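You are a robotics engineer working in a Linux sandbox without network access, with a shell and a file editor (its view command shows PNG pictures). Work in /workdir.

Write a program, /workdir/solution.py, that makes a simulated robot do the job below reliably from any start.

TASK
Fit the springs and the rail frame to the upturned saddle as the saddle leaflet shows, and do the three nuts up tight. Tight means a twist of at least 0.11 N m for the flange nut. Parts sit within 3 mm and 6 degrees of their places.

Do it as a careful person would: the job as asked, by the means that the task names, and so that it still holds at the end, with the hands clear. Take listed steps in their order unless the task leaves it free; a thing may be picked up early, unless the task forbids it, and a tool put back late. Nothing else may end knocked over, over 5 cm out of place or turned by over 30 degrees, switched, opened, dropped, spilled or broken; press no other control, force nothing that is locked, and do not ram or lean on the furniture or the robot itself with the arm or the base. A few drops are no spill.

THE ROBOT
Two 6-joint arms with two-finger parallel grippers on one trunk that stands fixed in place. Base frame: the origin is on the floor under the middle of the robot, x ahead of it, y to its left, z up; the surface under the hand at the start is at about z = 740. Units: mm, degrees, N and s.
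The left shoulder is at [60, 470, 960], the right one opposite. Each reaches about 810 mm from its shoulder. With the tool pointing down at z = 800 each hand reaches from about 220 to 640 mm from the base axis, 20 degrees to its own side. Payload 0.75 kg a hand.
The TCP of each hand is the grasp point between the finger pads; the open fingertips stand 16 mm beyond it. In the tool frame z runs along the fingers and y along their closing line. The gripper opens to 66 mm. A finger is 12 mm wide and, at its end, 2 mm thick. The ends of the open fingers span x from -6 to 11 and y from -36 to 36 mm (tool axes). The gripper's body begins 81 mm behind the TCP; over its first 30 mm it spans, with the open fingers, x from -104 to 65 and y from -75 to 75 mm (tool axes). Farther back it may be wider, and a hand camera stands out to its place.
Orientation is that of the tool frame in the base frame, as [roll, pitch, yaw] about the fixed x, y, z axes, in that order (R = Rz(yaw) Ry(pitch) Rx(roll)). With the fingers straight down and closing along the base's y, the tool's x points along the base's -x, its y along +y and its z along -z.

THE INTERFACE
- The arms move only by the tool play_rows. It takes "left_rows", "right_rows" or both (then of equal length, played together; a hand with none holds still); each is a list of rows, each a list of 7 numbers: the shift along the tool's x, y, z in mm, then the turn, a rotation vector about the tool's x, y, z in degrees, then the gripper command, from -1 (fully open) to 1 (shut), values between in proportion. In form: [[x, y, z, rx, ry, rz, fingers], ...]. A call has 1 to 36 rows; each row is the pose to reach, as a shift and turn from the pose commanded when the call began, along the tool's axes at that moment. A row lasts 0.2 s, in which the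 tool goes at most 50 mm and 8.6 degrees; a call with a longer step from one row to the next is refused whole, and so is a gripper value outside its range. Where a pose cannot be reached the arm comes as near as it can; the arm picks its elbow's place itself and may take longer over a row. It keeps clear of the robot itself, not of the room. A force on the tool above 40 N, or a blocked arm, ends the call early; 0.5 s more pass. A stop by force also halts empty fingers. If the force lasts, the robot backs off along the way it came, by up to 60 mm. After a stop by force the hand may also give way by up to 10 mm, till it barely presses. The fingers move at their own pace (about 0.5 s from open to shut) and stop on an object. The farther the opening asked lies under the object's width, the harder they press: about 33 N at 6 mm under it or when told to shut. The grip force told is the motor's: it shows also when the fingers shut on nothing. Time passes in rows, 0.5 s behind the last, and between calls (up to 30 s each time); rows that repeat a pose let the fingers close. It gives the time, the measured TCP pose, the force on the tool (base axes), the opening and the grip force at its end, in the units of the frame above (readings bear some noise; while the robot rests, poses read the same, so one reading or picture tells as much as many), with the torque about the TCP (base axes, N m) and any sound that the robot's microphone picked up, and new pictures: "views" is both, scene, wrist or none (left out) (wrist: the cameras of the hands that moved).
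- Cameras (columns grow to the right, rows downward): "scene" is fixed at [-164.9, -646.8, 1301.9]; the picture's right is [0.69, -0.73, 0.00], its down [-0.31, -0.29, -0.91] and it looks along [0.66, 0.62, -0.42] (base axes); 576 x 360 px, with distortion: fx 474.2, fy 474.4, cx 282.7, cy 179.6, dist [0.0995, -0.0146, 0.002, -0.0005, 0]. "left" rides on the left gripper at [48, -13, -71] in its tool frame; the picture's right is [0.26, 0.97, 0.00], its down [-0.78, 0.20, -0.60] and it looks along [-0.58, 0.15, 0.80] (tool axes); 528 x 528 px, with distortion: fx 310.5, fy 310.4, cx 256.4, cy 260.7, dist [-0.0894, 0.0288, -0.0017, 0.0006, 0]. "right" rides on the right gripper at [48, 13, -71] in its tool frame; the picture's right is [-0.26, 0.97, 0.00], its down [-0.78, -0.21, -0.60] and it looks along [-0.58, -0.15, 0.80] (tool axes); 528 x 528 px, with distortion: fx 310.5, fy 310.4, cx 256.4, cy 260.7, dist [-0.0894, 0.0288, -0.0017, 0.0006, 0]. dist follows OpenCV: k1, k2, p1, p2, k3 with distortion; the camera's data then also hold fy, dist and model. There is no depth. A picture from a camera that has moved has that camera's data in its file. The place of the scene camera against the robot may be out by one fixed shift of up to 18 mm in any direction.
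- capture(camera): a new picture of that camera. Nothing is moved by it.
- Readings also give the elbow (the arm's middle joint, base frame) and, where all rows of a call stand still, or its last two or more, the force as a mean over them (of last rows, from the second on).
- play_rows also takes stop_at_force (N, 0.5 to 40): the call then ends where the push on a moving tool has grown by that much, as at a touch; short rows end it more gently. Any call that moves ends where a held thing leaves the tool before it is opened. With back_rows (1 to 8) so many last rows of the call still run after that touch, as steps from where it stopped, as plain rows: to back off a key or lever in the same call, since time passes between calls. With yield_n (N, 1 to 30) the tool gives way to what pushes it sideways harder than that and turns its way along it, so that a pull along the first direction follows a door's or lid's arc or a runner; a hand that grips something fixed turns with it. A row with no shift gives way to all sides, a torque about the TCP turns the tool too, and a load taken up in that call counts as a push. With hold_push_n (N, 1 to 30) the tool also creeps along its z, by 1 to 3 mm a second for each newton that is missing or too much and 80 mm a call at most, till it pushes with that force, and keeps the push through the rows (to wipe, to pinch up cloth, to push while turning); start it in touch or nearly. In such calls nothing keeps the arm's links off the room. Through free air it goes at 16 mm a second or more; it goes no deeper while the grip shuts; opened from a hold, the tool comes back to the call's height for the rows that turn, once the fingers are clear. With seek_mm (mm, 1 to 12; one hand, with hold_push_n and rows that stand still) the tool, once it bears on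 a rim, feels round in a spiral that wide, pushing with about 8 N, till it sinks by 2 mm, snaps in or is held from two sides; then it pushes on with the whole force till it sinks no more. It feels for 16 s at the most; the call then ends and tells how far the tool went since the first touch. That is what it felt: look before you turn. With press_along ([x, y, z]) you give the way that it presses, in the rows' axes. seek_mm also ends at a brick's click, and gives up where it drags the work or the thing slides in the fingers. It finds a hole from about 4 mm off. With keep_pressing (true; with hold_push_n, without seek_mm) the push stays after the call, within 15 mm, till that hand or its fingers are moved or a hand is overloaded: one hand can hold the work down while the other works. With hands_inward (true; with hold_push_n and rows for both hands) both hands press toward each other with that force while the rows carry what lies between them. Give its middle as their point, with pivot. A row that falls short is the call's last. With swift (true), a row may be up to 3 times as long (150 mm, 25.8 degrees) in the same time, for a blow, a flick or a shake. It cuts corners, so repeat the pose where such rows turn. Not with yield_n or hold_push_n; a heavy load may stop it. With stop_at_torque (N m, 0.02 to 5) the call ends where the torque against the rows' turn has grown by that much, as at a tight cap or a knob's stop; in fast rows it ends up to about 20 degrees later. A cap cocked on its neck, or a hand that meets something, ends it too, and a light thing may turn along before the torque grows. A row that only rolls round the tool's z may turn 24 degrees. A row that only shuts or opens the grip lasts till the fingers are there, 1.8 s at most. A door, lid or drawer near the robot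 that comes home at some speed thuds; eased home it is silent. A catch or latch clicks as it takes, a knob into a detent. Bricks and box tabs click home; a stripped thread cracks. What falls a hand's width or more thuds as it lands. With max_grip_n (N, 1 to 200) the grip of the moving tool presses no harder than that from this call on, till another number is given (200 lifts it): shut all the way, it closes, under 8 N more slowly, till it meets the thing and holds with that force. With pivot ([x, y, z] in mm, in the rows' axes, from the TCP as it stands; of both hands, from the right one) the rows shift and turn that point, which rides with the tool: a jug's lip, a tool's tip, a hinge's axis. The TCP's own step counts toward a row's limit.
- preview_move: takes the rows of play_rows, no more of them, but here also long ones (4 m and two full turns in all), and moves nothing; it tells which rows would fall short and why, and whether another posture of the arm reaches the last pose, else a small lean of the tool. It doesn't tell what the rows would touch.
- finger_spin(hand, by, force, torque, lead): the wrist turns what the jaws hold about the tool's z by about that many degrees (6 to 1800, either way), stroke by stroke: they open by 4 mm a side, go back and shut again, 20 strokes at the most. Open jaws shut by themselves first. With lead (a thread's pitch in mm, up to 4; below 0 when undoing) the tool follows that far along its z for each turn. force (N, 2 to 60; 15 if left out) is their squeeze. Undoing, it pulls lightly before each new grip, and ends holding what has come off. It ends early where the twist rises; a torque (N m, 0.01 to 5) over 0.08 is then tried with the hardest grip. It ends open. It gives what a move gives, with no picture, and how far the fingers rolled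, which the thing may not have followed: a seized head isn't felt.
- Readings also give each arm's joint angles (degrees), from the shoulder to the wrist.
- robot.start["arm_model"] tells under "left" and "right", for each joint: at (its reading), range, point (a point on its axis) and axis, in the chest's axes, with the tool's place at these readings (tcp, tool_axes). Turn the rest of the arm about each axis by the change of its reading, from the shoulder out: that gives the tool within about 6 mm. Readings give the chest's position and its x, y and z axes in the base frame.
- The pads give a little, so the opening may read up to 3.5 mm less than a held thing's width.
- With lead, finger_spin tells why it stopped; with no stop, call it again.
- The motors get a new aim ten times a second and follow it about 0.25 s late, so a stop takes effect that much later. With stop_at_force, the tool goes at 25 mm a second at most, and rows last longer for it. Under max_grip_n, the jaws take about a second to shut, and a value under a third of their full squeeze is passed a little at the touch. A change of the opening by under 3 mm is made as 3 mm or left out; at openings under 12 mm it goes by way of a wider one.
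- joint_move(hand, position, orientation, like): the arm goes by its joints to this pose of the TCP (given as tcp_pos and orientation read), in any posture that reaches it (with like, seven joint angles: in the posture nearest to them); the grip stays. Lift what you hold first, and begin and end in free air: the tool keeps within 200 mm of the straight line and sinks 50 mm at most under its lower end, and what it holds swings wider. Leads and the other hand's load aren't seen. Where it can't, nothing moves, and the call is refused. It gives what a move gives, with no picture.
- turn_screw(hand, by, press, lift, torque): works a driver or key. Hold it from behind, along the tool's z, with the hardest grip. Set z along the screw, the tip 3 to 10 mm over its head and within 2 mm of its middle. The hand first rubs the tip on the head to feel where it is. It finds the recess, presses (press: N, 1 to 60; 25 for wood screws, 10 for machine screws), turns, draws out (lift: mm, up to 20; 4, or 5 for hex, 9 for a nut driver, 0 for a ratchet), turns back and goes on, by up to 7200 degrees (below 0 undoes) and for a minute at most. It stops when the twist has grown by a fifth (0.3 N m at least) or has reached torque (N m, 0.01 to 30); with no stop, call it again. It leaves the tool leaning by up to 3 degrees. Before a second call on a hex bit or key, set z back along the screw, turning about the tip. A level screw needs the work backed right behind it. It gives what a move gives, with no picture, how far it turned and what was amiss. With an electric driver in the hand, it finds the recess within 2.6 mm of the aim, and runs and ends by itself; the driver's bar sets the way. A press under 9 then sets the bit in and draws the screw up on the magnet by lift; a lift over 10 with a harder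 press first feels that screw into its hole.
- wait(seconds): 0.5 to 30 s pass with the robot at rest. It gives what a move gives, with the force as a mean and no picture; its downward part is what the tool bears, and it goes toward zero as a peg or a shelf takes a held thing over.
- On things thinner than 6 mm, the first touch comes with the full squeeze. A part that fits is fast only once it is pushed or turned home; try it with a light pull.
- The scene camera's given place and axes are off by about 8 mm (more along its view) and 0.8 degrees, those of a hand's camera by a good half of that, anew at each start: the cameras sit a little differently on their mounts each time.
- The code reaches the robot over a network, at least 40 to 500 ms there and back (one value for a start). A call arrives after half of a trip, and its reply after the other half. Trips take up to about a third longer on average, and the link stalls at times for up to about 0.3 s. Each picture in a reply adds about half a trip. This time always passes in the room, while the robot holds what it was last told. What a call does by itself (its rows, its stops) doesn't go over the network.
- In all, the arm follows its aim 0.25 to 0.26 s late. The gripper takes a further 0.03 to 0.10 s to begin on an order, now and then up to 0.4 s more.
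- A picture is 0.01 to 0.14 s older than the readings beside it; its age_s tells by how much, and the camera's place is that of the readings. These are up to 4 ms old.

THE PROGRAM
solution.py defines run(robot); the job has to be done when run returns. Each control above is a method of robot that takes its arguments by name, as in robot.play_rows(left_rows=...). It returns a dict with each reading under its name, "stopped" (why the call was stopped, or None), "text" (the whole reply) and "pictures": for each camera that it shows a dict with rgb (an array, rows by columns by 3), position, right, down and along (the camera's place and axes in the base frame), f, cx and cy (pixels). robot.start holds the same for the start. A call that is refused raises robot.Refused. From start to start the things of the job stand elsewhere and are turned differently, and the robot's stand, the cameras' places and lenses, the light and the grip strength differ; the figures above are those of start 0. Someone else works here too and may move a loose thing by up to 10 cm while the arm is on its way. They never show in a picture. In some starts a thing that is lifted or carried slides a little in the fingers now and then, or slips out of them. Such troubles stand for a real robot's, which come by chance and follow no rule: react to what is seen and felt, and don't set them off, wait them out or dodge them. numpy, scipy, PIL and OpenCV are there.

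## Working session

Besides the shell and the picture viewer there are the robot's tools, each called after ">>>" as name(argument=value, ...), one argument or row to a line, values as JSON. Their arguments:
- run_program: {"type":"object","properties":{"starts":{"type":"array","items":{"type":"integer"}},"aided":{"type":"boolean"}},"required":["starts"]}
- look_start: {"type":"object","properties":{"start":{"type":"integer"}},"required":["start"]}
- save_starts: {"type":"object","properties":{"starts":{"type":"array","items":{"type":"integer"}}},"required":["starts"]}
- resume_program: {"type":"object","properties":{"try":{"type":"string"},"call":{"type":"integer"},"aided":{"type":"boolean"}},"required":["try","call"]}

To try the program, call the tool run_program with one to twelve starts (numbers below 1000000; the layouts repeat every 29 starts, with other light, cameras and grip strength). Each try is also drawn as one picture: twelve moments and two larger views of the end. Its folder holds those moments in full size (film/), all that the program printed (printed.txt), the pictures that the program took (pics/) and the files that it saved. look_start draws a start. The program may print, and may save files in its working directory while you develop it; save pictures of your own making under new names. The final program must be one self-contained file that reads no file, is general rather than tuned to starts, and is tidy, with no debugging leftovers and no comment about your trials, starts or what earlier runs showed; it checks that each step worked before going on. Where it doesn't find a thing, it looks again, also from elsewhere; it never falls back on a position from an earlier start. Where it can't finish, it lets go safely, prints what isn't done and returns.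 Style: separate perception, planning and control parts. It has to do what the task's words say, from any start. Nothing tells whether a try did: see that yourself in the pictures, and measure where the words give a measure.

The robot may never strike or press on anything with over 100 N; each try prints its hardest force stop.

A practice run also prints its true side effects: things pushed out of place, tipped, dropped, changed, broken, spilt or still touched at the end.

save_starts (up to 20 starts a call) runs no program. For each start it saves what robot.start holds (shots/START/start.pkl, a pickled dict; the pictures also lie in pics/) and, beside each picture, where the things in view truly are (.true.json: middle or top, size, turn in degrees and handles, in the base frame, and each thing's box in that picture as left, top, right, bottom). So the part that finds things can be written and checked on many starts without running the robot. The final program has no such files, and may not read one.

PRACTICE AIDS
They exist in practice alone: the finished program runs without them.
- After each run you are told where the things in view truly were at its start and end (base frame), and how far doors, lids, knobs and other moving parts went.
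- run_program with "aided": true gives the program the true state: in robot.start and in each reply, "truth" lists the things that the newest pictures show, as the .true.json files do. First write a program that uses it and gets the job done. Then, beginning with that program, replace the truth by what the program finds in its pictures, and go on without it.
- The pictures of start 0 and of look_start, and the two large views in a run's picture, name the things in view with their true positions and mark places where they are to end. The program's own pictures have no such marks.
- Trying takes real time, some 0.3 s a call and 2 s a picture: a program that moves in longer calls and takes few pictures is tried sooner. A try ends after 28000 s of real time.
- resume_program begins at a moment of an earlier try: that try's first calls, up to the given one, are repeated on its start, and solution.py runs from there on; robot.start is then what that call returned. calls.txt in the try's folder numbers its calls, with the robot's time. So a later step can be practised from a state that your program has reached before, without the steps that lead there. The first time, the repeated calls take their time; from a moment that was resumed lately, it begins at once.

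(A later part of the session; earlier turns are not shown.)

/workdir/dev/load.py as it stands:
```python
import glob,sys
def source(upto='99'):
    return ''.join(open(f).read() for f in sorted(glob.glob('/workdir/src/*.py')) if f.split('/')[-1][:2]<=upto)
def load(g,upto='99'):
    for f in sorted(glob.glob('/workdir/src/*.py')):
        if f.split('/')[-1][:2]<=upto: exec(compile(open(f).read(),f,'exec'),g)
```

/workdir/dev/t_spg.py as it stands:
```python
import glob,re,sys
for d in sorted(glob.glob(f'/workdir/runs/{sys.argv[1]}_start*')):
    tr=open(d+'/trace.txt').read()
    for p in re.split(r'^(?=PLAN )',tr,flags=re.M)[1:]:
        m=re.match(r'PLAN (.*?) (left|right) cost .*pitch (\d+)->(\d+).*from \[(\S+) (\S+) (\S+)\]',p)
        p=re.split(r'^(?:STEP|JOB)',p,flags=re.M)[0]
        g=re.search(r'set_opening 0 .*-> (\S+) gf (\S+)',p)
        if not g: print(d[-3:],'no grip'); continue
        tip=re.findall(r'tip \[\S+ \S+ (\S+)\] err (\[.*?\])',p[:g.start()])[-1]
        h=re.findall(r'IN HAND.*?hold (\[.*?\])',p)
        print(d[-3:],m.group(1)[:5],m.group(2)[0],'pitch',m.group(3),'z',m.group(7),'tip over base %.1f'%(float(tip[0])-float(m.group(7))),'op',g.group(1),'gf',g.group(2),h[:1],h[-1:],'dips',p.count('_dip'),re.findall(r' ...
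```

```bash
cd /workdir && ls && ls src dev | head -100 && python3 dev/t_spg.py 047
```

```text
dev
old
pics
runs
shots
solution.py
src
start0
tmp
dev:
__pycache__
base.py
build.sh
click.py
cuptest.py
curve.py
curve2.py
curvetest.py
dev_solution.py
draw.py
drops.py
droptest.py
err.py
fingerfit.py
geo.py
geofit.py
hooks.py
kin.py
load.py
nutsheet.py
nuttest.py
off.py
ov.py
peek.py
picsheet.py
plot.py
sfm.py
sheet.py
short.py
slidetest.py
springtest.py
t.sh
t_board.py
t_cmp.py
t_col.py
t_cup.py
t_cup2.py
t_detect.py
t_disc.py
t_disc2.py
t_disc3.py
t_disc4.py
t_disc5.py
t_fall.py
t_fing.py
t_frame.py
t_fric.py
t_fric2.py
t_fric3.py
t_fric4.py
t_gate.py
t_hand.py
t_hold.py
t_hold2.py
t_hold3.py
t_lay.py
t_lay2.py
t_leaf.py
t_mount2.py
t_mount3.py
t_mount4.py
t_mounts.py
t_nut.py
t_nutmodel.py
t_nuts.py
t_ortho.py
t_pick.py
t_plan.py
t_reach.py
t_refit.py
t_ring.py
t_seat.py
t_seat2.py
t_seat3.py
t_slide.py
t_slide2.py
t_slide3.py
t_slips.py
t_sp.py
t_spg.py
t_spig.py
t_spring.py
t_thread.py
t_tight.py
t_tip.py
t_z.py
t_zoomfit.py
tiptest.py
travel.py
unused.py
verify.py
zv.py

src:
10_geometry.py
20_solids.py
30_picture.py
40_kit.py
50_kinematics.py
252 lower r pitch 25 z 8.0 tip over base 5.4 op 27.2 gf 29.7 ['[0.7 -0.0 0.5 0.0 -0.3 -0.1]'] ['[0.8 0.0 0.2 0.0 -0.2 -0.1]'] dips 0 []
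252 lower r pitch 25 z 0.0 tip over base 6.0 op 27.2 gf 29.9 ['[-1.4 -0.0 0.8 -0.2 -0.5 0.1]'] ['[-1.5 -0.0 0.8 -0.0 -1.7 0.0]'] dips 1 ['something holds the right arm back.']
252 no grip
252 lower r pitch 25 z 0.0 tip over base 7.2 op 26.5 gf 29.9 ['[0.6 -0.1 1.5 0.2 0.1 0.1]'] ['[0.5 -0.1 1.6 0.0 -1.1 0.2]'] dips 7 ['the lower spring cup does not go onto its stud.']
252 lower r pitch 35 z 8.0 tip over base 6.7 op 27.2 gf 30.1 ['[-0.2 -0.1 0.7 0.3 -0.4 -0.3]'] ['[0.3 -0.1 0.1 0.5 0.2 -0.4]'] dips 0 []
252 lower r pitch 5 z 0.0 tip over base 5.2 op 26.9 gf 30.2 ['[-0.1 0.1 1.1 0.0 0.2 0.2]'] ['[0.1 0.0 2.9 -0.1 -1.7 0.2]'] dips 7 ['the lower spring cup does not go onto its stud.']
252 lower r pitch 5 z 0.0 tip over base 4.2 op 26.9 gf 29.4 ['[0.2 0.1 -0.2 -0.0 -0.4 -0.1]'] ['[0.6 -0.1 0.4 -0.0 -3.3 -0.1]'] dips 7 ['the lower spring cup does not go onto its stud.']
252 lower r pitch 5 z 0.0 tip over base 4.5 op 26.9 gf 30.3 ['[-0.4 -0.0 0.5 -0.1 -0.4 -0.2]'] ['[-0.6 -0.0 0.9 0.5 -0.7 -0.3]'] dips 7 ['the lower spring cup does not go onto its stud.']
252 lower r pitch 5 z 0.0 tip over base 5.3 op 26.9 gf 29.9 ['[0.1 0.0 1.3 -0.0 -0.4 0.2]'] ['[0.6 -0.0 1.5 -0.3 -2.7 0.2]'] dips 7 ['the lower spring cup does not go onto its stud.']
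253 lower r pitch 15 z 8.0 tip over base 5.9 op 27.2 gf 27.2 ['[-0.5 -0.1 1.5 0.1 -0.3 0.2]'] ['[-0.2 -0.1 1.0 0.1 -0.8 0.1]'] dips 0 []
253 lower r pitch 20 z 0.0 tip over base 4.8 op 26.9 gf 26.9 ['[-1.1 -0.1 0.7 -0.1 -1.2 0.2]'] ['[-0.7 -0.0 0.0 0.2 -0.9 0.1]'] dips 1 []
253 lower r pitch 25 z 8.0 tip over base 5.4 op 33.6 gf 27.5 [] [] dips 0 ['the lower spring cup is not held rightly.']
253 lower l pitch 35 z 8.0 tip over base 7.4 op 27.5 gf 26.7 ['[-0.3 0.1 1.3 0.1 -1.2 -0.2]'] ['[0.1 -0.0 0.9 0.3 -0.4 -0.4]'] dips 0 []
253 lower l pitch 35 z 0.0 tip over base 6.7 op 27.5 gf 27.3 ['[0.1 0.3 0.4 -0.1 -1.2 0.2]'] ['[0.2 0.2 0.2 -0.2 -1.2 0.2]'] dips 1 ['test.']
254 lower l pitch 10 z 8.0 tip over base 5.7 op 26.8 gf 33.4 ['[0.9 0.1 1.1 0.0 -0.4 -0.1]'] ['[1.0 0.1 0.9 -0.2 -0.1 -0.1]'] dips 0 []
254 lower l pitch 30 z 0.0 tip over base 6.3 op 26.6 gf 33.1 ['[-0.7 0.2 0.9 -0.4 -0.2 0.4]'] ['[-0.4 0.0 0.2 0.0 -0.5 0.1]'] dips 1 []
254 lower r pitch 35 z 8.0 tip over base 6.7 op 27.4 gf 32.9 ['[0.2 -0.0 0.1 0.3 -0.7 -0.3]'] ['[0.3 -0.0 0.1 0.2 -0.6 -0.2]'] dips 0 []
254 lower r pitch 10 z 0.0 tip over base 5.7 op 26.8 gf 32.4 ['[0.6 -0.1 1.2 0.0 -0.3 -0.1]'] ['[0.7 -0.1 1.1 -0.2 -0.3 -0.1]'] dips 1 []
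255 lower r pitch 20 z 8.0 tip over base 5.8 op 27.3 gf 30.0 ['[0.5 -0.2 1.5 0.3 0.2 -0.3]'] ['[0.7 -0.1 1.2 0.2 0.3 -0.2]'] dips 0 []
255 lower r pitch 15 z 0.0 tip over base 5.9 op 26.7 gf 30.2 ['[-0.4 -0.2 1.6 0.0 -0.1 0.2]'] ['[-0.2 0.0 1.2 -0.0 -0.1 0.2]'] dips 1 []
255 lower r pitch 25 z 8.0 tip over base 6.3 op 0.0 gf 23.9 [] [] dips 0 ['the lower spring cup is not held rightly.']
255 lower l pitch 15 z 8.0 tip over base 6.3 op 26.7 gf 30.0 ['[-0.1 0.1 1.5 0.1 -0.5 -0.0]'] ['[-0.1 0.2 1.2 -0.1 -0.6 0.0]'] dips 0 []
255 lower l pitch 20 z 0.0 tip over base 5.5 op 27.3 gf 30.2 ['[-1.1 0.3 0.8 -0.2 -0.5 0.2]'] ['[-0.7 0.2 0.1 -0.3 -0.3 0.2]'] dips 1 []
256 lower l pitch 10 z 8.0 tip over base 4.2 op 26.9 gf 23.8 ['[-1.2 0.1 0.6 0.0 -0.7 -0.2]'] ['[-1.2 0.1 0.6 0.0 -0.7 -0.2]'] dips 0 ['the left arm was stopped on its way (stopped in row 11 (left']
256 lower l pitch 15 z 0.0 tip over base 5.1 op 27.5 gf 24.5 ['[0.1 0.3 2.4 -0.2 -0.5 0.5]'] ['[-0.0 0.4 2.7 -0.2 -1.4 0.5]'] dips 1 ['test.']
256 lower l pitch 15 z 0.0 tip over base 5.2 op 27.5 gf 23.9 ['[-0.2 0.3 1.0 -0.2 -0.6 0.3]'] ['[-0.2 0.3 0.9 0.0 0.1 0.2]'] dips 7 ['the lower spring cup does not go onto its stud.']
256 lower l pitch 15 z 0.0 tip over base 4.3 op 27.5 gf 24.4 ['[-0.9 0.1 0.5 0.1 -0.6 -0.0]'] ['[-0.8 0.1 0.5 -0.2 0.4 0.1]'] dips 7 ['the lower spring cup does not go onto its stud.']
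256 lower l pitch 15 z 0.0 tip over base 5.2 op 27.5 gf 24.0 ['[0.1 0.1 0.8 0.1 -0.5 0.1]'] ['[-0.0 0.2 0.5 -0.2 -2.2 0.2]'] dips 7 ['the lower spring cup does not go onto its stud.']
256 lower l pitch 20 z 0.0 tip over base 7.4 op 27.5 gf 24.1 ['[1.8 0.3 1.9 -0.2 0.2 0.0]'] ['[1.7 0.3 2.4 -0.0 -0.2 -0.0]'] dips 7 ['the lower spring cup does not go onto its stud.']
256 lower l pitch 15 z 0.0 tip over base 5.7 op 26.9 gf 24.1 ['[0.7 0.2 0.8 -0.2 -0.4 0.0]'] ['[1.0 0.1 0.3 -0.2 -0.5 -0.0]'] dips 1 []
256 lower l pitch 20 z 8.0 tip over base 5.9 op 26.9 gf 23.9 ['[-0.3 0.2 0.5 -0.0 -0.9 -0.0]'] ['[0.1 0.0 -0.1 0.2 -1.0 -0.1]'] dips 0 []
256 lower l pitch 20 z 0.0 tip over base 5.6 op 26.9 gf 24.2 ['[1.3 0.1 0.2 -0.2 -0.1 -0.1]'] ['[1.7 0.0 -0.6 -0.1 0.2 -0.2]'] dips 2 []
257 lower l pitch 30 z 8.0 tip over base 6.6 op 27.3 gf 33.2 ['[0.3 0.1 0.6 -0.0 -1.4 -0.1]'] ['[0.8 0.1 0.5 0.1 -0.6 -0.1]'] dips 0 []
257 lower l pitch 40 z 0.0 tip over base 7.3 op 27.3 gf 33.3 ['[-0.1 0.2 0.5 -0.5 0.2 0.6]'] ['[0.1 0.2 0.5 -0.1 -0.6 0.3]'] dips 1 ['test.']
257 lower r pitch 25 z 8.0 tip over base 7.0 op 27.3 gf 33.8 ['[0.6 -0.2 1.2 0.3 -0.7 0.1]'] ['[0.6 -0.2 1.3 0.4 -1.3 0.0]'] dips 0 []
257 lower r pitch 10 z 0.0 tip over base 5.7 op 27.3 gf 33.2 ['[1.3 -0.1 0.5 0.3 -1.5 0.0]'] ['[1.7 -0.1 0.6 -0.1 -0.6 0.1]'] dips 7 ['the lower spring cup does not go onto its stud.']
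257 lower r pitch 0 z 0.0 tip over base 4.3 op 27.3 gf 33.0 [] [] dips 0 ['the board is not where it was.']
258 lower l pitch 0 z 8.0 tip over base 4.5 op 26.6 gf 30.7 ['[0.4 0.1 1.0 -0.2 -0.4 0.0]'] ['[0.4 0.1 0.9 -0.0 -0.6 0.0]'] dips 0 []
258 lower l pitch 30 z 0.0 tip over base 6.7 op 26.6 gf 30.8 ['[-0.0 0.2 1.2 -0.1 -0.2 0.2]'] ['[-0.3 0.3 1.6 -0.2 -1.1 0.3]'] dips 1 ['test.']
258 lower r pitch 35 z 8.0 tip over base 8.3 op 27.4 gf 30.6 ['[0.5 -0.3 1.7 0.3 0.3 -0.4]'] ['[0.8 -0.3 1.2 0.5 -0.2 -0.5]'] dips 0 []
258 lower r pitch 5 z 0.0 tip over base 4.6 op 27.4 gf 30.7 ['[-0.8 -0.3 0.9 0.0 -0.5 -0.3]'] ['[-0.1 -0.2 0.6 -0.3 -5.3 -0.3]'] dips 7 ['the lower spring cup does not go onto its stud.']
258 lower l pitch 25 z 0.0 tip over base 7.2 op 26.3 gf 31.2 ['[1.1 0.2 1.6 -0.1 -0.5 0.1]'] ['[0.9 0.2 2.1 -0.5 0.3 0.2]'] dips 7 ['the lower spring cup does not go onto its stud.']
258 lower l pitch 10 z 0.0 tip over base 4.0 op 27.4 gf 31.0 ['[-0.1 0.2 0.3 -0.1 -0.9 0.1]'] ['[0.1 0.3 0.3 0.2 1.2 0.1]'] dips 7 ['the lower spring cup does not go onto its stud.']
258 lower l pitch 15 z 0.0 tip over base 5.1 op 27.4 gf 31.1 ['[-1.5 0.3 1.1 0.1 -0.7 0.1]'] ['[-1.4 0.4 1.0 -0.0 0.0 0.1]'] dips 7 ['the lower spring cup does not go onto its stud.']
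258 lower l pitch 15 z 0.0 tip over base 6.2 op 27.4 gf 30.5 ['[0.7 0.3 1.4 -0.1 -0.4 0.0]'] ['[3.0 0.1 -0.0 -0.5 14.8 0.2]'] dips 9 ['the lower spring cup does not go onto its stud.']
258 lower r pitch 5 z 0.0 tip over base 5.5 op 27.4 gf 31.1 ['[-0.2 -0.2 1.5 0.3 -1.2 0.1]'] ['[-0.6 -0.2 1.7 0.8 -3.8 0.1]'] dips 7 ['the lower spring cup does not go onto its stud.']
258 lower r pitch 10 z 0.0 tip over base 5.8 op 27.4 gf 31.3 ['[0.5 -0.2 0.9 0.3 -0.8 0.1]'] ['[0.9 -0.1 1.6 0.0 -6.0 0.2]'] dips 7 ['the lower spring cup does not go onto its stud.']
259 lower r pitch 10 z 8.0 tip over base 5.2 op 26.8 gf 22.9 ['[0.3 -0.2 0.7 0.0 -0.1 -0.3]'] ['[0.3 -0.3 0.8 0.2 -0.2 -0.3]'] dips 0 []
259 lower r pitch 10 z 0.0 tip over base 5.6 op 26.8 gf 23.5 ['[1.1 -0.2 0.7 0.1 -0.7 -0.1]'] ['[1.4 0.3 0.3 -0.3 -0.3 0.1]'] dips 1 []
259 lower r pitch 20 z 8.0 tip over base 6.0 op 27.3 gf 22.7 ['[0.7 -0.1 0.7 -0.1 -1.1 -0.0]'] ['[1.0 -0.0 0.5 0.2 -1.5 -0.1]'] dips 0 []
259 lower r pitch 0 z 0.0 tip over base 4.1 op 26.8 gf 23.1 ['[0.3 -0.2 0.6 0.1 -0.6 -0.1]'] ['[0.6 0.1 0.4 -0.0 0.4 -0.1]'] dips 3 []
261 lower l pitch 0 z 8.0 tip over base 4.0 op 26.6 gf 33.1 ['[-1.0 0.1 0.7 0.1 -0.8 -0.1]'] ['[-0.9 0.1 0.4 -0.0 -0.3 -0.1]'] dips 0 []
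261 lower l pitch 10 z 0.0 tip over base 5.5 op 26.6 gf 33.2 ['[-0.8 0.1 1.8 0.2 -0.5 0.2]'] ['[-0.8 0.2 2.0 0.4 -0.6 0.2]'] dips 1 ['test.']
261 lower l pitch 10 z 0.0 tip over base 5.9 op 26.6 gf 33.0 ['[-0.1 0.2 2.3 0.0 -0.8 -0.1]'] ['[0.0 0.1 1.9 -0.4 -0.5 -0.1]'] dips 7 ['the lower spring cup does not go onto its stud.']
261 lower l pitch 10 z 0.0 tip over base 5.6 op 26.6 gf 33.3 ['[0.3 0.2 2.0 -0.1 -1.1 -0.1]'] ['[0.4 0.0 1.8 -0.0 -0.4 -0.2]'] dips 7 ['the lower spring cup does not go onto its stud.']
261 lower l pitch 15 z 0.0 tip over base 4.6 op 26.6 gf 33.0 ['[-0.2 0.3 0.0 -0.2 -0.9 0.0]'] ['[0.0 0.1 -0.6 -0.0 -0.8 -0.1]'] dips 6 []
261 lower l pitch 40 z 8.0 tip over base 6.3 op 26.6 gf 33.1 ['[-0.6 -0.2 0.7 -0.5 -0.7 0.1]'] ['[-0.2 0.0 0.2 -0.9 -0.1 0.5]'] dips 0 []
261 lower r pitch 30 z 0.0 tip over base 6.5 op 26.8 gf 32.9 ['[-0.1 -0.3 1.0 0.2 -0.1 -0.2]'] ['[-0.0 -0.2 0.3 0.1 -0.9 -0.1]'] dips 5 []
262 lower r pitch 25 z 8.0 tip over base 6.5 op 27.2 gf 33.2 ['[-1.3 -0.2 2.6 0.1 -0.4 0.1]'] ['[-1.2 -0.2 2.6 0.3 -1.2 -0.0]'] dips 0 []
262 lower r pitch 25 z 0.0 tip over base 6.5 op 27.2 gf 33.2 ['[-0.4 -0.3 1.5 0.5 -0.7 0.1]'] ['[-0.2 -0.1 0.6 0.5 -1.4 0.1]'] dips 1 []
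262 lower r pitch 35 z 8.0 tip over base 7.0 op 27.2 gf 33.2 ['[0.4 0.0 -0.4 0.4 -5.9 -0.2]'] ['[0.5 -0.0 -0.3 1.3 -6.5 -0.6]'] dips 0 []
262 lower r pitch 5 z 0.0 tip over base 4.1 op 26.5 gf 33.0 ['[1.6 -0.1 0.2 -0.1 -0.1 0.0]'] ['[1.6 -0.1 0.2 -0.1 -0.1 0.0]'] dips 0 ['the right arm was stopped on its way (stopped in row 19 (rig']
263 lower l pitch 25 z 8.0 tip over base 6.5 op 27.3 gf 32.5 ['[0.2 0.3 0.9 -0.1 -0.6 0.1]'] ['[0.4 0.3 0.6 -0.1 -0.5 0.2]'] dips 0 []
263 lower l pitch 30 z 0.0 tip over base 6.8 op 26.7 gf 32.8 ['[-0.1 0.2 1.0 0.0 -0.7 0.1]'] ['[-0.3 0.2 1.1 -0.2 -1.1 0.2]'] dips 1 ['test.']
263 lower l pitch 35 z 0.0 tip over base 6.3 op 26.7 gf 32.2 ['[-0.5 0.1 0.4 -0.0 -0.3 -0.2]'] ['[-0.4 0.1 0.4 -0.0 1.1 -0.2]'] dips 7 ['the lower spring cup does not go onto its stud.']
263 lower r pitch 35 z 8.0 tip over base 7.5 op 27.3 gf 32.9 ['[0.8 -0.2 0.4 0.3 0.2 -0.4]'] ['[1.0 -0.1 0.2 0.0 0.7 -0.2]'] dips 0 []
263 lower r pitch 5 z 0.0 tip over base 4.8 op 26.7 gf 33.4 ['[0.4 -0.0 0.7 -0.3 0.4 0.1]'] ['[0.0 -0.2 1.3 -0.4 0.0 0.1]'] dips 7 ['the lower spring cup does not go onto its stud.']
263 no grip
263 lower r pitch 10 z 0.0 tip over base 5.3 op 26.7 gf 33.0 ['[-0.5 -0.2 0.9 0.3 -0.3 -0.0]'] ['[-0.5 -0.2 1.4 0.0 0.3 0.1]'] dips 7 ['the lower spring cup does not go onto its stud.']
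275 lower r pitch 20 z 8.0 tip over base 5.4 op 27.4 gf 33.3 ['[-0.1 -0.1 0.5 0.0 -0.2 0.1]'] ['[0.2 0.1 -0.0 -0.1 0.4 0.2]'] dips 0 []
275 lower r pitch 20 z 0.0 tip over base 6.1 op 27.4 gf 33.1 ['[0.0 -0.2 0.7 -0.1 -0.4 -0.1]'] ['[0.1 -0.2 0.7 0.1 -0.6 -0.1]'] dips 1 []
275 lower l pitch 5 z 8.0 tip over base 3.5 op 26.6 gf 32.9 ['[-1.1 0.2 -0.1 -0.1 -0.7 -0.1]'] ['[-1.1 0.2 -0.1 -0.1 -0.7 -0.1]'] dips 0 ['the left arm was stopped on its way (stopped in row 6 (left ']
275 lower l pitch 15 z 0.0 tip over base 5.2 op 26.9 gf 33.1 ['[1.7 0.2 0.6 -0.1 -0.3 0.1]'] ['[1.7 0.2 0.6 0.2 -1.7 -0.0]'] dips 1 ['test.']
```

```bash
cd /workdir && wc -l src/* && cat dev/cuptest.py | tail -120 && cat dev/build.sh
```

```text
   110 src/10_geometry.py
   217 src/20_solids.py
   251 src/30_picture.py
   324 src/40_kit.py
   132 src/50_kinematics.py
   379 src/60_scene.py
   378 src/70_planning.py
   266 src/80_arm.py
   200 src/85_handling.py
   147 src/87_nuts.py
   272 src/90_job.py
  2676 total
# the two lower cups, each laid on the board first
import sys; sys.path.insert(0,'/workdir/dev')
import load, hooks; load.load(globals())
open('source.py','w').write(load.source())
import numpy as np
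RNG=[None]; _plan=plan_move
def plan_move(scene,arms,parts,where,rise):
    seated=[p for p in parts if p.seated]
    if len(seated)==len(parts):
        src=Berth(arms,seated[0],seated[0].pose,grips=SPIGOT_GRIPS).examine(scene); R=rests(scene,src)
        for k in RNG[0].permutation(len(R)):
            b=R[k].examine(scene)
            if (src.taking+b.leaving).min()<7 and (b.where[0,3]>40 or k%4==0): return Move(src,b),False
    return _plan(scene,arms,[p for p in parts if not p.seated] or parts,where,rise)
HOOK=[0]; _lower=Handling._lower
def lower(s,slack):
    if s.anchor is s.scene.saddle and not HOOK[0] and RNG[0].random()<0.5:
        HOOK[0]=1; a=s.arm; hooks.print('HOOKING'); old=s.scene.obstacles
        s.scene.obstacles=lambda but=None: s.scene.surroundings
        try: a.travel(shifted(a.tool,(-10,45,0)),0)
        finally: s.scene.obstacles=old
        raise Setback('test')
    _lower(s,slack)
Handling._lower=lower
class Enough(Exception): pass
_fit=Job.fit_next
def fit_next(s,e):
    if s.steps[0].kind is not LOWER_CUP: raise Enough
    _fit(s,e)
Job.fit_next=fit_next
def run_job(robot):
    RNG[0]=np.random.default_rng(int(abs(robot.start['left_tcp_pos'][0])*10))
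    job=Job(robot)
    try: job.run()
    except Enough: job.stand_clear()
    hooks._print('undone',len(job.undone()))
def run(robot): hooks.main(globals(),robot)
#!/bin/bash
cd /workdir && python3 -c "
import sys; sys.path.insert(0,'dev'); import load
open('solution.py','w').write(load.source())"
python3 -m pyflakes solution.py 2>/dev/null; wc -l solution.py
```

```bash
cd /workdir && cat src/85_handling.py src/90_job.py
```

```text
# ======================================================================================
# Control: taking a part and putting it in its place
# ======================================================================================


class Handling:
    """One arm's work on one part, along a planned move."""

    # How far a part may sit off in the fingers, along and about the tool's axes: as taken, and after a slide.
    # A slide cannot be seen on a spring, which looks the same a coil further on, or on the small nut.
    USUAL_PLAY = [(1.0, 0.4, 1.0, 1.0, 2.5, 1.0), (3.0, 0.5, 3.0, 1.5, 8.0, 3.0)]
    PLAY = {NUT: [(0.6, 0.4, 0.5, 1.0, 1.0, 1.0)],
            **dict.fromkeys((LARGE_SPRING, NOSE_SPRING), [(0.3, 0.4, 0.3, 0.8, 0.3, 0.3)])}
    UNSEEN_SLIDE = 7.5

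    def __init__(self, move):
        self.move, self.arm, self.scene, self.part = move, move.arm, move.arm.scene, move.source.part
        self.kind, self.grips = self.part.kind, move.source.grips
        self.steady_hold, self.anchor, self.place = None, None, None
        self.aimed = move.source.where @ move.grip      # the tool's pose at the berth in hand

    # ---- taking

    def take(self):
        arm, part, grip = self.arm, self.part, self.move.grip
        part.pose = self.move.source.where
        arm.grip = -1.0
        self._resight(arm.travel(within_reach(arm, self._before_grip(55)), 25, look=True), 4.0)
        arm.grip = grip_for(self.grips.opening)
        cover = part.surface()[0][:, 2].max() - carry(part.pose @ grip, FINGERTIP)[2]
        self._resight(arm.go(self._before_grip(np.clip(cover + 5, 10, 18)), step=15, look=True), 1.5, close=True)
        target = part.pose @ grip
        for attempt in range(3):
            arm.go(target, step=8, learn=attempt == 0)
            if length((inverse(target) @ arm.tool)[:3, 3] * (0.8, 0.5, 1)) < 1.5:
                break
        arm.set_opening(0)
        self.scene.loose.remove(part)
        arm.held, arm.hold = part, inverse(arm.tool) @ part.pose
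        arm.hold[1, 3] = inverse(grip)[1, 3]
        self.steady_hold = arm.hold
        self._check_grip()
        self._find_in_hand(arm.rise(30, look=True))

    def _before_grip(self, distance):
        """The tool that far from its grip: along the part's own axis if it stands, even aslant, else straight above."""
        way = self.part.pose[:3, 2] if self.part.pose[2, 2] > 0.7 else Z_AXIS
        return shifted(self.part.pose @ self.move.grip, distance * way)

    def _resight(self, picture, doubt, close=False):
        fit = self.scene.pin_down(self.part, [picture], doubt)
        standing_spring = not self.part.sharp and not self.part.lying
        glinting = 0.2 if self.kind is NUT and self.part.lying else 0.1 * (close and standing_spring)
        if fit.share < self.part.least_share - glinting:
            raise Setback(f"the {self.kind.name} is not where it was")
        if self.part.sharp or standing_spring or unit(fit.pose[:3, 3] - picture.eye)[2] < -0.75:
            self.part.pose = fit.pose

    @property
    def gripped(self):
        return self.arm.held is self.part and -4.5 < self.arm.opening - self.grips.width < 3.0

    def _check_grip(self):
        if not self.gripped:
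            raise Setback(f"the {self.kind.name} is not held rightly")

    def _find_in_hand(self, picture):
        """Measures how the part sits in the fingers, also if it has slid. Tells whether it was seen there."""
        arm = self.arm
        self._check_grip()
        tool = picture.pose @ inverse(arm.mount)
        where = tool @ nudged(arm.hold, 0.5 * twist_between(arm.hold, self.steady_hold))

        def fit_within(sigmas):
            spread = np.kron(np.eye(2), tool[:3, :3]) * sigmas
            spread[:3] += np.radians(np.cross(spread[3:].T, where[:3, 3] - carry(tool, FINGERTIP))).T
            return fit_body(self.part.at(where), [picture], self.scene.bodies(), spread)

        fits = [fit_within(sigmas) for sigmas in self.PLAY.get(self.kind, self.USUAL_PLAY)]
        near, wide = fits[0], fits[-1]
        if wide.share > max(near.share + 0.12, self.kind.least_share) and wide.support > near.support:
            arm.hold = self.steady_hold = inverse(tool) @ wide.pose
        elif near.share > 0.8 * self.kind.least_share:
            arm.hold = inverse(tool) @ near.pose
        return max(near.share, wide.share) > 0.7 * self.kind.least_share

    # ---- putting

    def put_on(self, step):
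        """Puts the part on the saddle and lets go. Gives a picture of the place."""
        self._head_for(self.scene.saddle, self.move.goal, step.gates[0] - step.drop + 18)
        step.tried = True
        for gate in step.gates:
            self._thread(gate - step.drop)
        self._lower(4.0)
        self._let_go()
        self.scene.saddle_touched()
        return self.arm.rise(35, look=True)

    def set_down(self, goal):
        """Stands the part on the board."""
        self._head_for(self.scene.board, goal, 40)
        self._align(9, 4.0)
        self._lower(1.0)
        self._let_go()
        self.scene.loose.append(self.part)
        self._resight(self.arm.rise(45, look=True), 2.0)

    def tip_out(self):
        """Lets the part go aslant just over the board, so that it falls on its other side."""
        self._head_for(self.scene.board, self.move.goal, 30)
        self.arm.go(self._tool_for(0), step=10)
        self._let_go()
        self.arm.rise(45)

    def _head_for(self, anchor, goal, height):
        self.anchor, self.place = anchor, inverse(anchor.pose) @ goal
        self.place = pose(self.place[:3, 3], turn(swing(self.place[:3, 2], Z_AXIS) * (anchor is self.scene.saddle))
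                          @ self.place[:3, :3])
        self.aimed = goal @ self.move.grip
        self.arm.travel(self._tool_for(height * Z_AXIS), 12 if self.part.sharp else 18)

    def _goal(self, shift):
        return shifted(self.anchor.pose @ self.place, shift)

    def _tool_for(self, shift):
        return within_reach(self.arm, self._goal(shift) @ inverse(self.arm.hold))

    @property
    def _where(self):
        return self.arm.tool @ self.arm.hold

    @property
    def _offset(self):
        """Of the held part from its place."""
        return self._where[:3, 3] - self._goal(0)[:3, 3]

    @property
    def _height(self):
        """Over its place, of whichever eye of the held part is the last to get onto its stud."""
        eyes = np.array(EYES.get(self.kind, [(0, 0, 0)]), float)
        return float(np.max((carry(self._where, eyes) - carry(self._goal(0), eyes))[:, 2] + eyes[:, 2]))

    def _align(self, height, tolerance, line=lambda height: height * Z_AXIS):
        """Brings the part to about a height over its place, and there onto a line that leads to it."""
        arm = self.arm
        picture = arm.go(self._tool_for(line(height)), step=10, look=True)
        for tries_left in range(5, -1, -1):
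            self._find_in_hand(picture)
            miss = twist_between(self._where, self._goal(line(self._offset[2])))
            twist = miss[5] if self.kind.period > 60 else 0.0
            posed = -2.5 < self._offset[2] - height < 4 and length(miss[3:5]) < 3
            if (posed and length(np.r_[miss[:2], twist]) < tolerance) or not tries_left:
                break
            if posed and length(miss[:2]) < 4:
                picture = arm.nudge(self._where[:3, 3], miss[:3], twist)
            else:
                picture = arm.go(self._tool_for(line(height)), step=10, look=True)
        if length(miss[:2]) > tolerance + 3:
            raise Setback(f"the {self.kind.name} cannot be brought over its place")

    def _thread(self, gate):
        """Gets the part over what it meets at the height `gate`, trying round about if it does not go.

        A spring that stops just over its place time after time is home, and has slid in the fingers.
        """
        arm, ahead = self.arm, bearing(-self.arm.tool[:3, 0])
        tolerance, search, passed, play = (0.7, 1.1, 3.5, 4.5) if self.part.sharp else (1.2, 2.2, 2.3, 7.0)
        asides = [np.zeros(3)] + [search * spin(2, ahead + angle)[:, 0] for angle in (0, 180, 60, 240, 120, 300)]
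        for failures, aside in enumerate(asides):
            way = arm.dip_way(self._goal(gate * Z_AXIS)[:3, 3])
            self._align(gate + 4.5, tolerance, lambda height: aside + (gate - 1) * Z_AXIS + (gate - 1 - height) * way)
            seen = self._dip(self._height - gate + 9)
            if seen and -passed <= self._height - gate < -1.2:
                seen = self._dip(8)
            home = not self.part.sharp and failures > 2 and self._height < self.UNSEEN_SLIDE
            if (home or (seen and self._height < gate - passed)) and length(self._offset[:2]) < play:
                return
            arm.rise(gate + 8 - self._offset[2])
        raise Setback(f"the {self.kind.name} does not go onto its stud")

    def _dip(self, depth):
        self.scene.saddle_touched()
        return self._find_in_hand(self.arm.dip(self._where[:3, 3], depth))

    def _lower(self, slack):
        """Lowers the part to its place, pushing a little more if it stops short."""
        for push in (0, 4):
            if self._offset[2] > slack * (0.5 if push == 0 else 1):
                self.scene.saddle_touched()
                self._find_in_hand(self.arm.go(self._tool_for(-push * Z_AXIS), step=6, learn=False, look=True))

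    def _let_go(self):
        arm = self.arm
        self.part.pose = self._where
        arm.follow([arm.joints, arm.joints], learn=False)
        arm.set_opening(self.grips.opening)
        arm.held = None


# ======================================================================================
# The job
# ======================================================================================


class Job:
    PATIENCE = 8        # setbacks in one step
    OVERVIEWS = [(450, 40), (450, -80), (450, 160), (520, 0), (400, -40)]       # base frame
    SIGHTS = {"left": [(-120, 130), (70, 130), (70, 310), (-120, 330)],
              "right": [(-120, -60), (80, -40), (70, -240), (-100, -300)]}
    CLOSE_SIGHTS = [(x, y) for x, ys in ((-165, range(-360, 361, 144)), (-25, range(360, -361, -144)),
                                         (115, range(-360, 361, 144))) for y in ys]
    LOOKS = ((FRAME,), (LARGE_SPRING,), (LOWER_CUP, UPPER_CUP), (BRACE,), (NOSE_SPRING,), (NUT,))

    def __init__(self, robot):
        self.scene = Scene()
        self.arms = [Arm(robot, side, self.scene) for side in ("left", "right")]
        self.steps, self.slack_nuts = leaflet_steps(), []
        self.handling, self.surveyed, self.trouble = None, False, None

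    def undone(self):
        return ([f"the {step.name} is not fitted" for step in self.steps]
                + [f"the {step.name} is not tight" for step, _ in self.slack_nuts])

    def run(self):
        setbacks = 0
        while self.undone() and setbacks < self.PATIENCE:
            try:
                if setbacks:
                    self.recover()
                self.handling = None
                if self.steps:
                    self.fit_next(setbacks)
                else:
                    self.tighten_next(setbacks)
                setbacks = 0
            except (Setback, np.linalg.LinAlgError) as setback:
                print(f"Setback: {setback}.")
                setbacks, self.surveyed = setbacks + 1, False
                if self.handling:
                    arm, aimed = self.handling.arm, self.handling.aimed
                    self.scene.shunned.append((arm, aimed))
                    self.trouble = on_floor(arm.tip if arm.held else carry(aimed, FINGERTIP))
        self.stand_clear()

    # ---- looking

    def orient(self, arm):
        """Finds the board from above, if the arm has lost it or not yet seen it."""
        if arm.oriented:
            return
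        arm.errors = ArmErrors(arm.linkage, arm.mount, np.eye(4))
        known = [carry(inverse(other.errors.base), (-25, 20, 0))[:2] for other in self.arms if other.oriented]
        for index, (x, y) in enumerate(known + self.OVERVIEWS):
            tool = viewpoint(arm, np.array([x, y, TABLE_Z + 30]), 330, 20 * (index % 3))
            if tool is not None and not arm.oriented:
                arm.jump(tool)
                arm.look(place=False)
                arm.find_board()
        if not arm.oriented:
            raise Setback("the saddle cannot be found")

    def survey(self, effort, known=()):
        """Finds the loose parts anew; looks closer, and from other sides, while one that is needed is missing."""
        pictures = []
        for arm in self.arms:
            self.make_room(arm)
            if not arm.oriented:
                self.orient(arm)
                pictures.append(arm.see())
            pictures += self.view(arm, [(x, y, 10) for x, y in self.SIGHTS[arm.side]], 300, 0)
        trouble = self.trouble if effort else None
        if trouble is not None:
            pictures += self.close_views(trouble)
        self.scene.loose = list(known)
        self.list_parts(pictures, trouble)
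        for arm, sign in zip(self.arms, (1, -1)):
            if any(self.missing(kinds) > 0 for kinds in self.LOOKS):
                self.make_room(arm)
                sights = [(x, y, 10) for x, y in self.CLOSE_SIGHTS if sign * y > 0]
                pictures = pictures[-14:] + self.view(arm, sights, 230, (30, -30, 0)[effort % 3])
                self.list_parts(pictures, None)
        self.surveyed = True

    def list_parts(self, pictures, trouble):
        """Lists the needed parts that the pictures show plainly; for the rest, looks closely wherever they may be."""
        scene = self.scene
        leads = {kinds: scene.discover(kinds[0], pictures, self.missing(kinds)) for kinds in self.LOOKS if self.missing(kinds) > 0}
        for kinds, guesses in leads.items():
            for guess in guesses[:self.missing(kinds) + 1]:
                if self.missing(kinds) > 0 and not scene.overlaps(guess):
                    pictures = pictures + self.close_views(guess.middle)
                    scene.discover_near(kinds[0], pictures, self.missing(kinds), guess.middle, 45)
            if self.missing(kinds) > 0 and trouble is not None:
                scene.discover_near(kinds[0], pictures, self.missing(kinds), trouble, 110)

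    def close_views(self, point):
        """Pictures of a point from above and from two sides."""
        for arm in sorted(self.arms, key=lambda arm: length(arm.shoulder - point) + length(arm.tip - point) / 2):
            self.make_room(arm)
            self.orient(arm)
            pictures = [picture for turn_by, lean in ((-55, 15), (0, -5), (55, 15))
                        for picture in self.view(arm, [point], 190, turn_by, lean)]
            if pictures:
                return pictures
        return [arm.look()]

    def view(self, arm, points, distance, turn_by=0.0, lean=-5.0):
        tools = [viewpoint(arm, np.array(point, float), distance, turn_by, lean) for point in points]
        balls, arm.grip = self.scene.obstacles(), -1.0
        return [arm.travel(tool, 15, look=True) for tool in tools
                if tool is not None and clearance(arm.hand, tool, (FULL_OPENING,), balls) > 12]

    def inspect(self, part):
        """Looks closely, from several sides, for a part that may be on the saddle. Gives its pose, or None."""
        where, top = None, part.top
        if not part.sharp:
            return self.scene.find_on_saddle(part, self.close_views(top))
        arms = sorted(self.arms, key=lambda arm: length(arm.tip - top))
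        for arm, (distance, turn_by) in itertools.product(arms, ((165, 0), (185, 45))):
            self.make_room(arm)
            self.orient(arm)
            for picture in self.view(arm, [top], distance, turn_by):
                seen = self.scene.find_on_saddle(part, [picture])
                if seen is not None and sits(seen, part.pose):
                    return seen
                if seen is not None and seen[2, 3] > part.pose[2, 3] - 2:
                    where = seen
        return where

    def missing(self, kinds):
        return sum(step.kind in kinds for step in self.steps) - sum(part.kind in kinds for part in self.scene.loose)

    # ---- working

    def fit_next(self, effort):
        step, misplaced = self.steps[0], []
        if step.tried and effort:
            part = Part(step.kind, self.scene.saddle.pose @ step.place)
            part.pose = self.inspect(part)
            if self.accept(step, part):
                return
            misplaced = [] if part.pose is None else [part]
        if not self.surveyed or not any(part.kind is step.kind for part in self.scene.loose):
            self.survey(effort, misplaced)
        part, picture = self.bring(step, misplaced or self.parts_for(step))
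        part.pose = shifted(part.pose, (self.scene.saddle.pose @ step.place - part.pose)[:3, 3])
        part.pose = self.scene.find_on_saddle(part, [picture] + ([] if part.sharp else self.close_views(part.top)))
        if not self.accept(step, part):
            raise Setback(f"the {step.name} is not seen in its place")

    def parts_for(self, step):
        """The loose parts that will do for a step; if none lies the right way up, one is turned over."""
        kinds = next(kinds for kinds in self.LOOKS if step.kind in kinds)
        for _ in range(4):
            parts = [part for part in self.scene.loose if part.kind is step.kind and part.upright]
            spares = [part for part in self.scene.loose
                      if part.kind is step.kind or (part.kind in kinds and self.missing([part.kind]) < 0)]
            if parts:
                return parts
            move = plan_tipping(self.scene, self.arms, [part for part in spares if part.kind in TIPPING_GRIPS])
            if move is None:
                break
            self.take(move).tip_out()
            spot = on_floor(move.goal[:3, 3])
            self.scene.discover_near(kinds[0], self.close_views(spot), 1, spot, 70)
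        raise Setback(f"no {step.kind.name} is found that can be put the right way up")

    def bring(self, step, parts):
        """Puts one of the parts on the saddle, if need be by way of rests on the board. Gives it, and a picture of it."""
        for _ in range(4):
            place = raised(self.scene.saddle.pose @ step.place, step.drop)
            plan = plan_move(self.scene, self.arms, parts, place, step.gates[0] + 12)
            if plan is None:
                break
            move, direct = plan
            handling = self.take(move)
            if direct:
                return handling.part, handling.put_on(step)
            handling.set_down(move.goal)
        raise Setback(f"the {step.kind.name} cannot be brought to its place")

    def take(self, move):
        self.make_room(move.arm)
        self.handling = Handling(move)
        self.handling.take()
        return self.handling

    def accept(self, step, part):
        """Counts the step as done if the part was seen in its place, and tells whether it was."""
        if part.pose is None or not sits(part.pose, self.scene.saddle.pose @ step.place):
            return False
        self.scene.add_fitted(part, step.place)
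        self.steps.remove(step)
        if part.kind is NUT:
            self.slack_nuts.append((step, part))
        return True

    def tighten_next(self, effort):
        step, nut = self.slack_nuts[0]
        for arm in self.arms:
            if not arm.oriented:
                self.make_room(arm)
                self.orient(arm)
        if effort and self.inspect(nut) is None:
            self.scene.fitted.remove(nut)
            self.trouble = on_floor(nut.middle)
            self.steps.append(self.slack_nuts.pop(0)[0])
            raise Setback(f"the {step.name} is not there any more")
        strokes = Strokes(self.scene, self.arms, nut)
        if np.isinf(strokes.cost):
            raise Setback(f"the {step.name} cannot be reached")
        self.make_room(strokes.arm)
        tightening = Tightening(strokes, nut)
        tightening.run()
        self.slack_nuts.pop(0)
        print(f"The {step.name} is tight: the twist reads {tightening.twist:.2f} N m.")

    # ---- keeping out of the way

    def park(self, arm):
        home = tool_at(np.array([300.0, 380.0 if arm.side == "left" else -380.0, 990.0]), 0)
        if length((arm.linkage.tool(arm.joints) - home)[:3, 3]) < 60:
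            return
        if arm.oriented:
            arm.travel(arm.errors.base @ home, 25)
        else:
            arm.jump(arm.errors.base @ home)

    def make_room(self, arm):
        for other in self.arms:
            if other is not arm:
                self.park(other)

    def recover(self):
        """Frees both hands and lifts them clear of the work."""
        for arm in self.arms:
            if arm.held and self.handling.gripped:
                arm.rise(max(140 - (arm.tool @ arm.hold)[2, 3], 12))
                self.orient(arm)
                self.set_aside(arm)
            elif arm.held or arm.grip > 0.9:
                arm.held = None
                arm.set_opening(min(arm.opening + 14, FULL_OPENING))
            if arm.lag.astray or arm.tip[2] < 135:
                arm.rise(max(135 - arm.tip[2], 10))

    def set_aside(self, arm):
        move = self.handling.move

        def cost(berth):
            return berth.leaving[self.arms.index(arm), move.family] + length((berth.where[:3, 3] - arm.tip)[:2]) / 150

        berths = [berth.examine(self.scene) for berth in sorted(rests(self.scene, move.source), key=cost)[:6]]
        self.handling.set_down(move.goal_at(min(berths + [move.source], key=cost)))

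    def stand_clear(self):
        for _ in range(3):
            try:
                self.recover()
                for arm in self.arms:
                    self.park(arm)
                return
            except (Setback, np.linalg.LinAlgError) as setback:
                print(f"Setback: {setback}.")


def run(robot):
    job = Job(robot)
    job.run()
    undone = job.undone()
    print("Not done: " + "; ".join(undone) + "." if undone else "The saddle is assembled and its three nuts are tight.")
```

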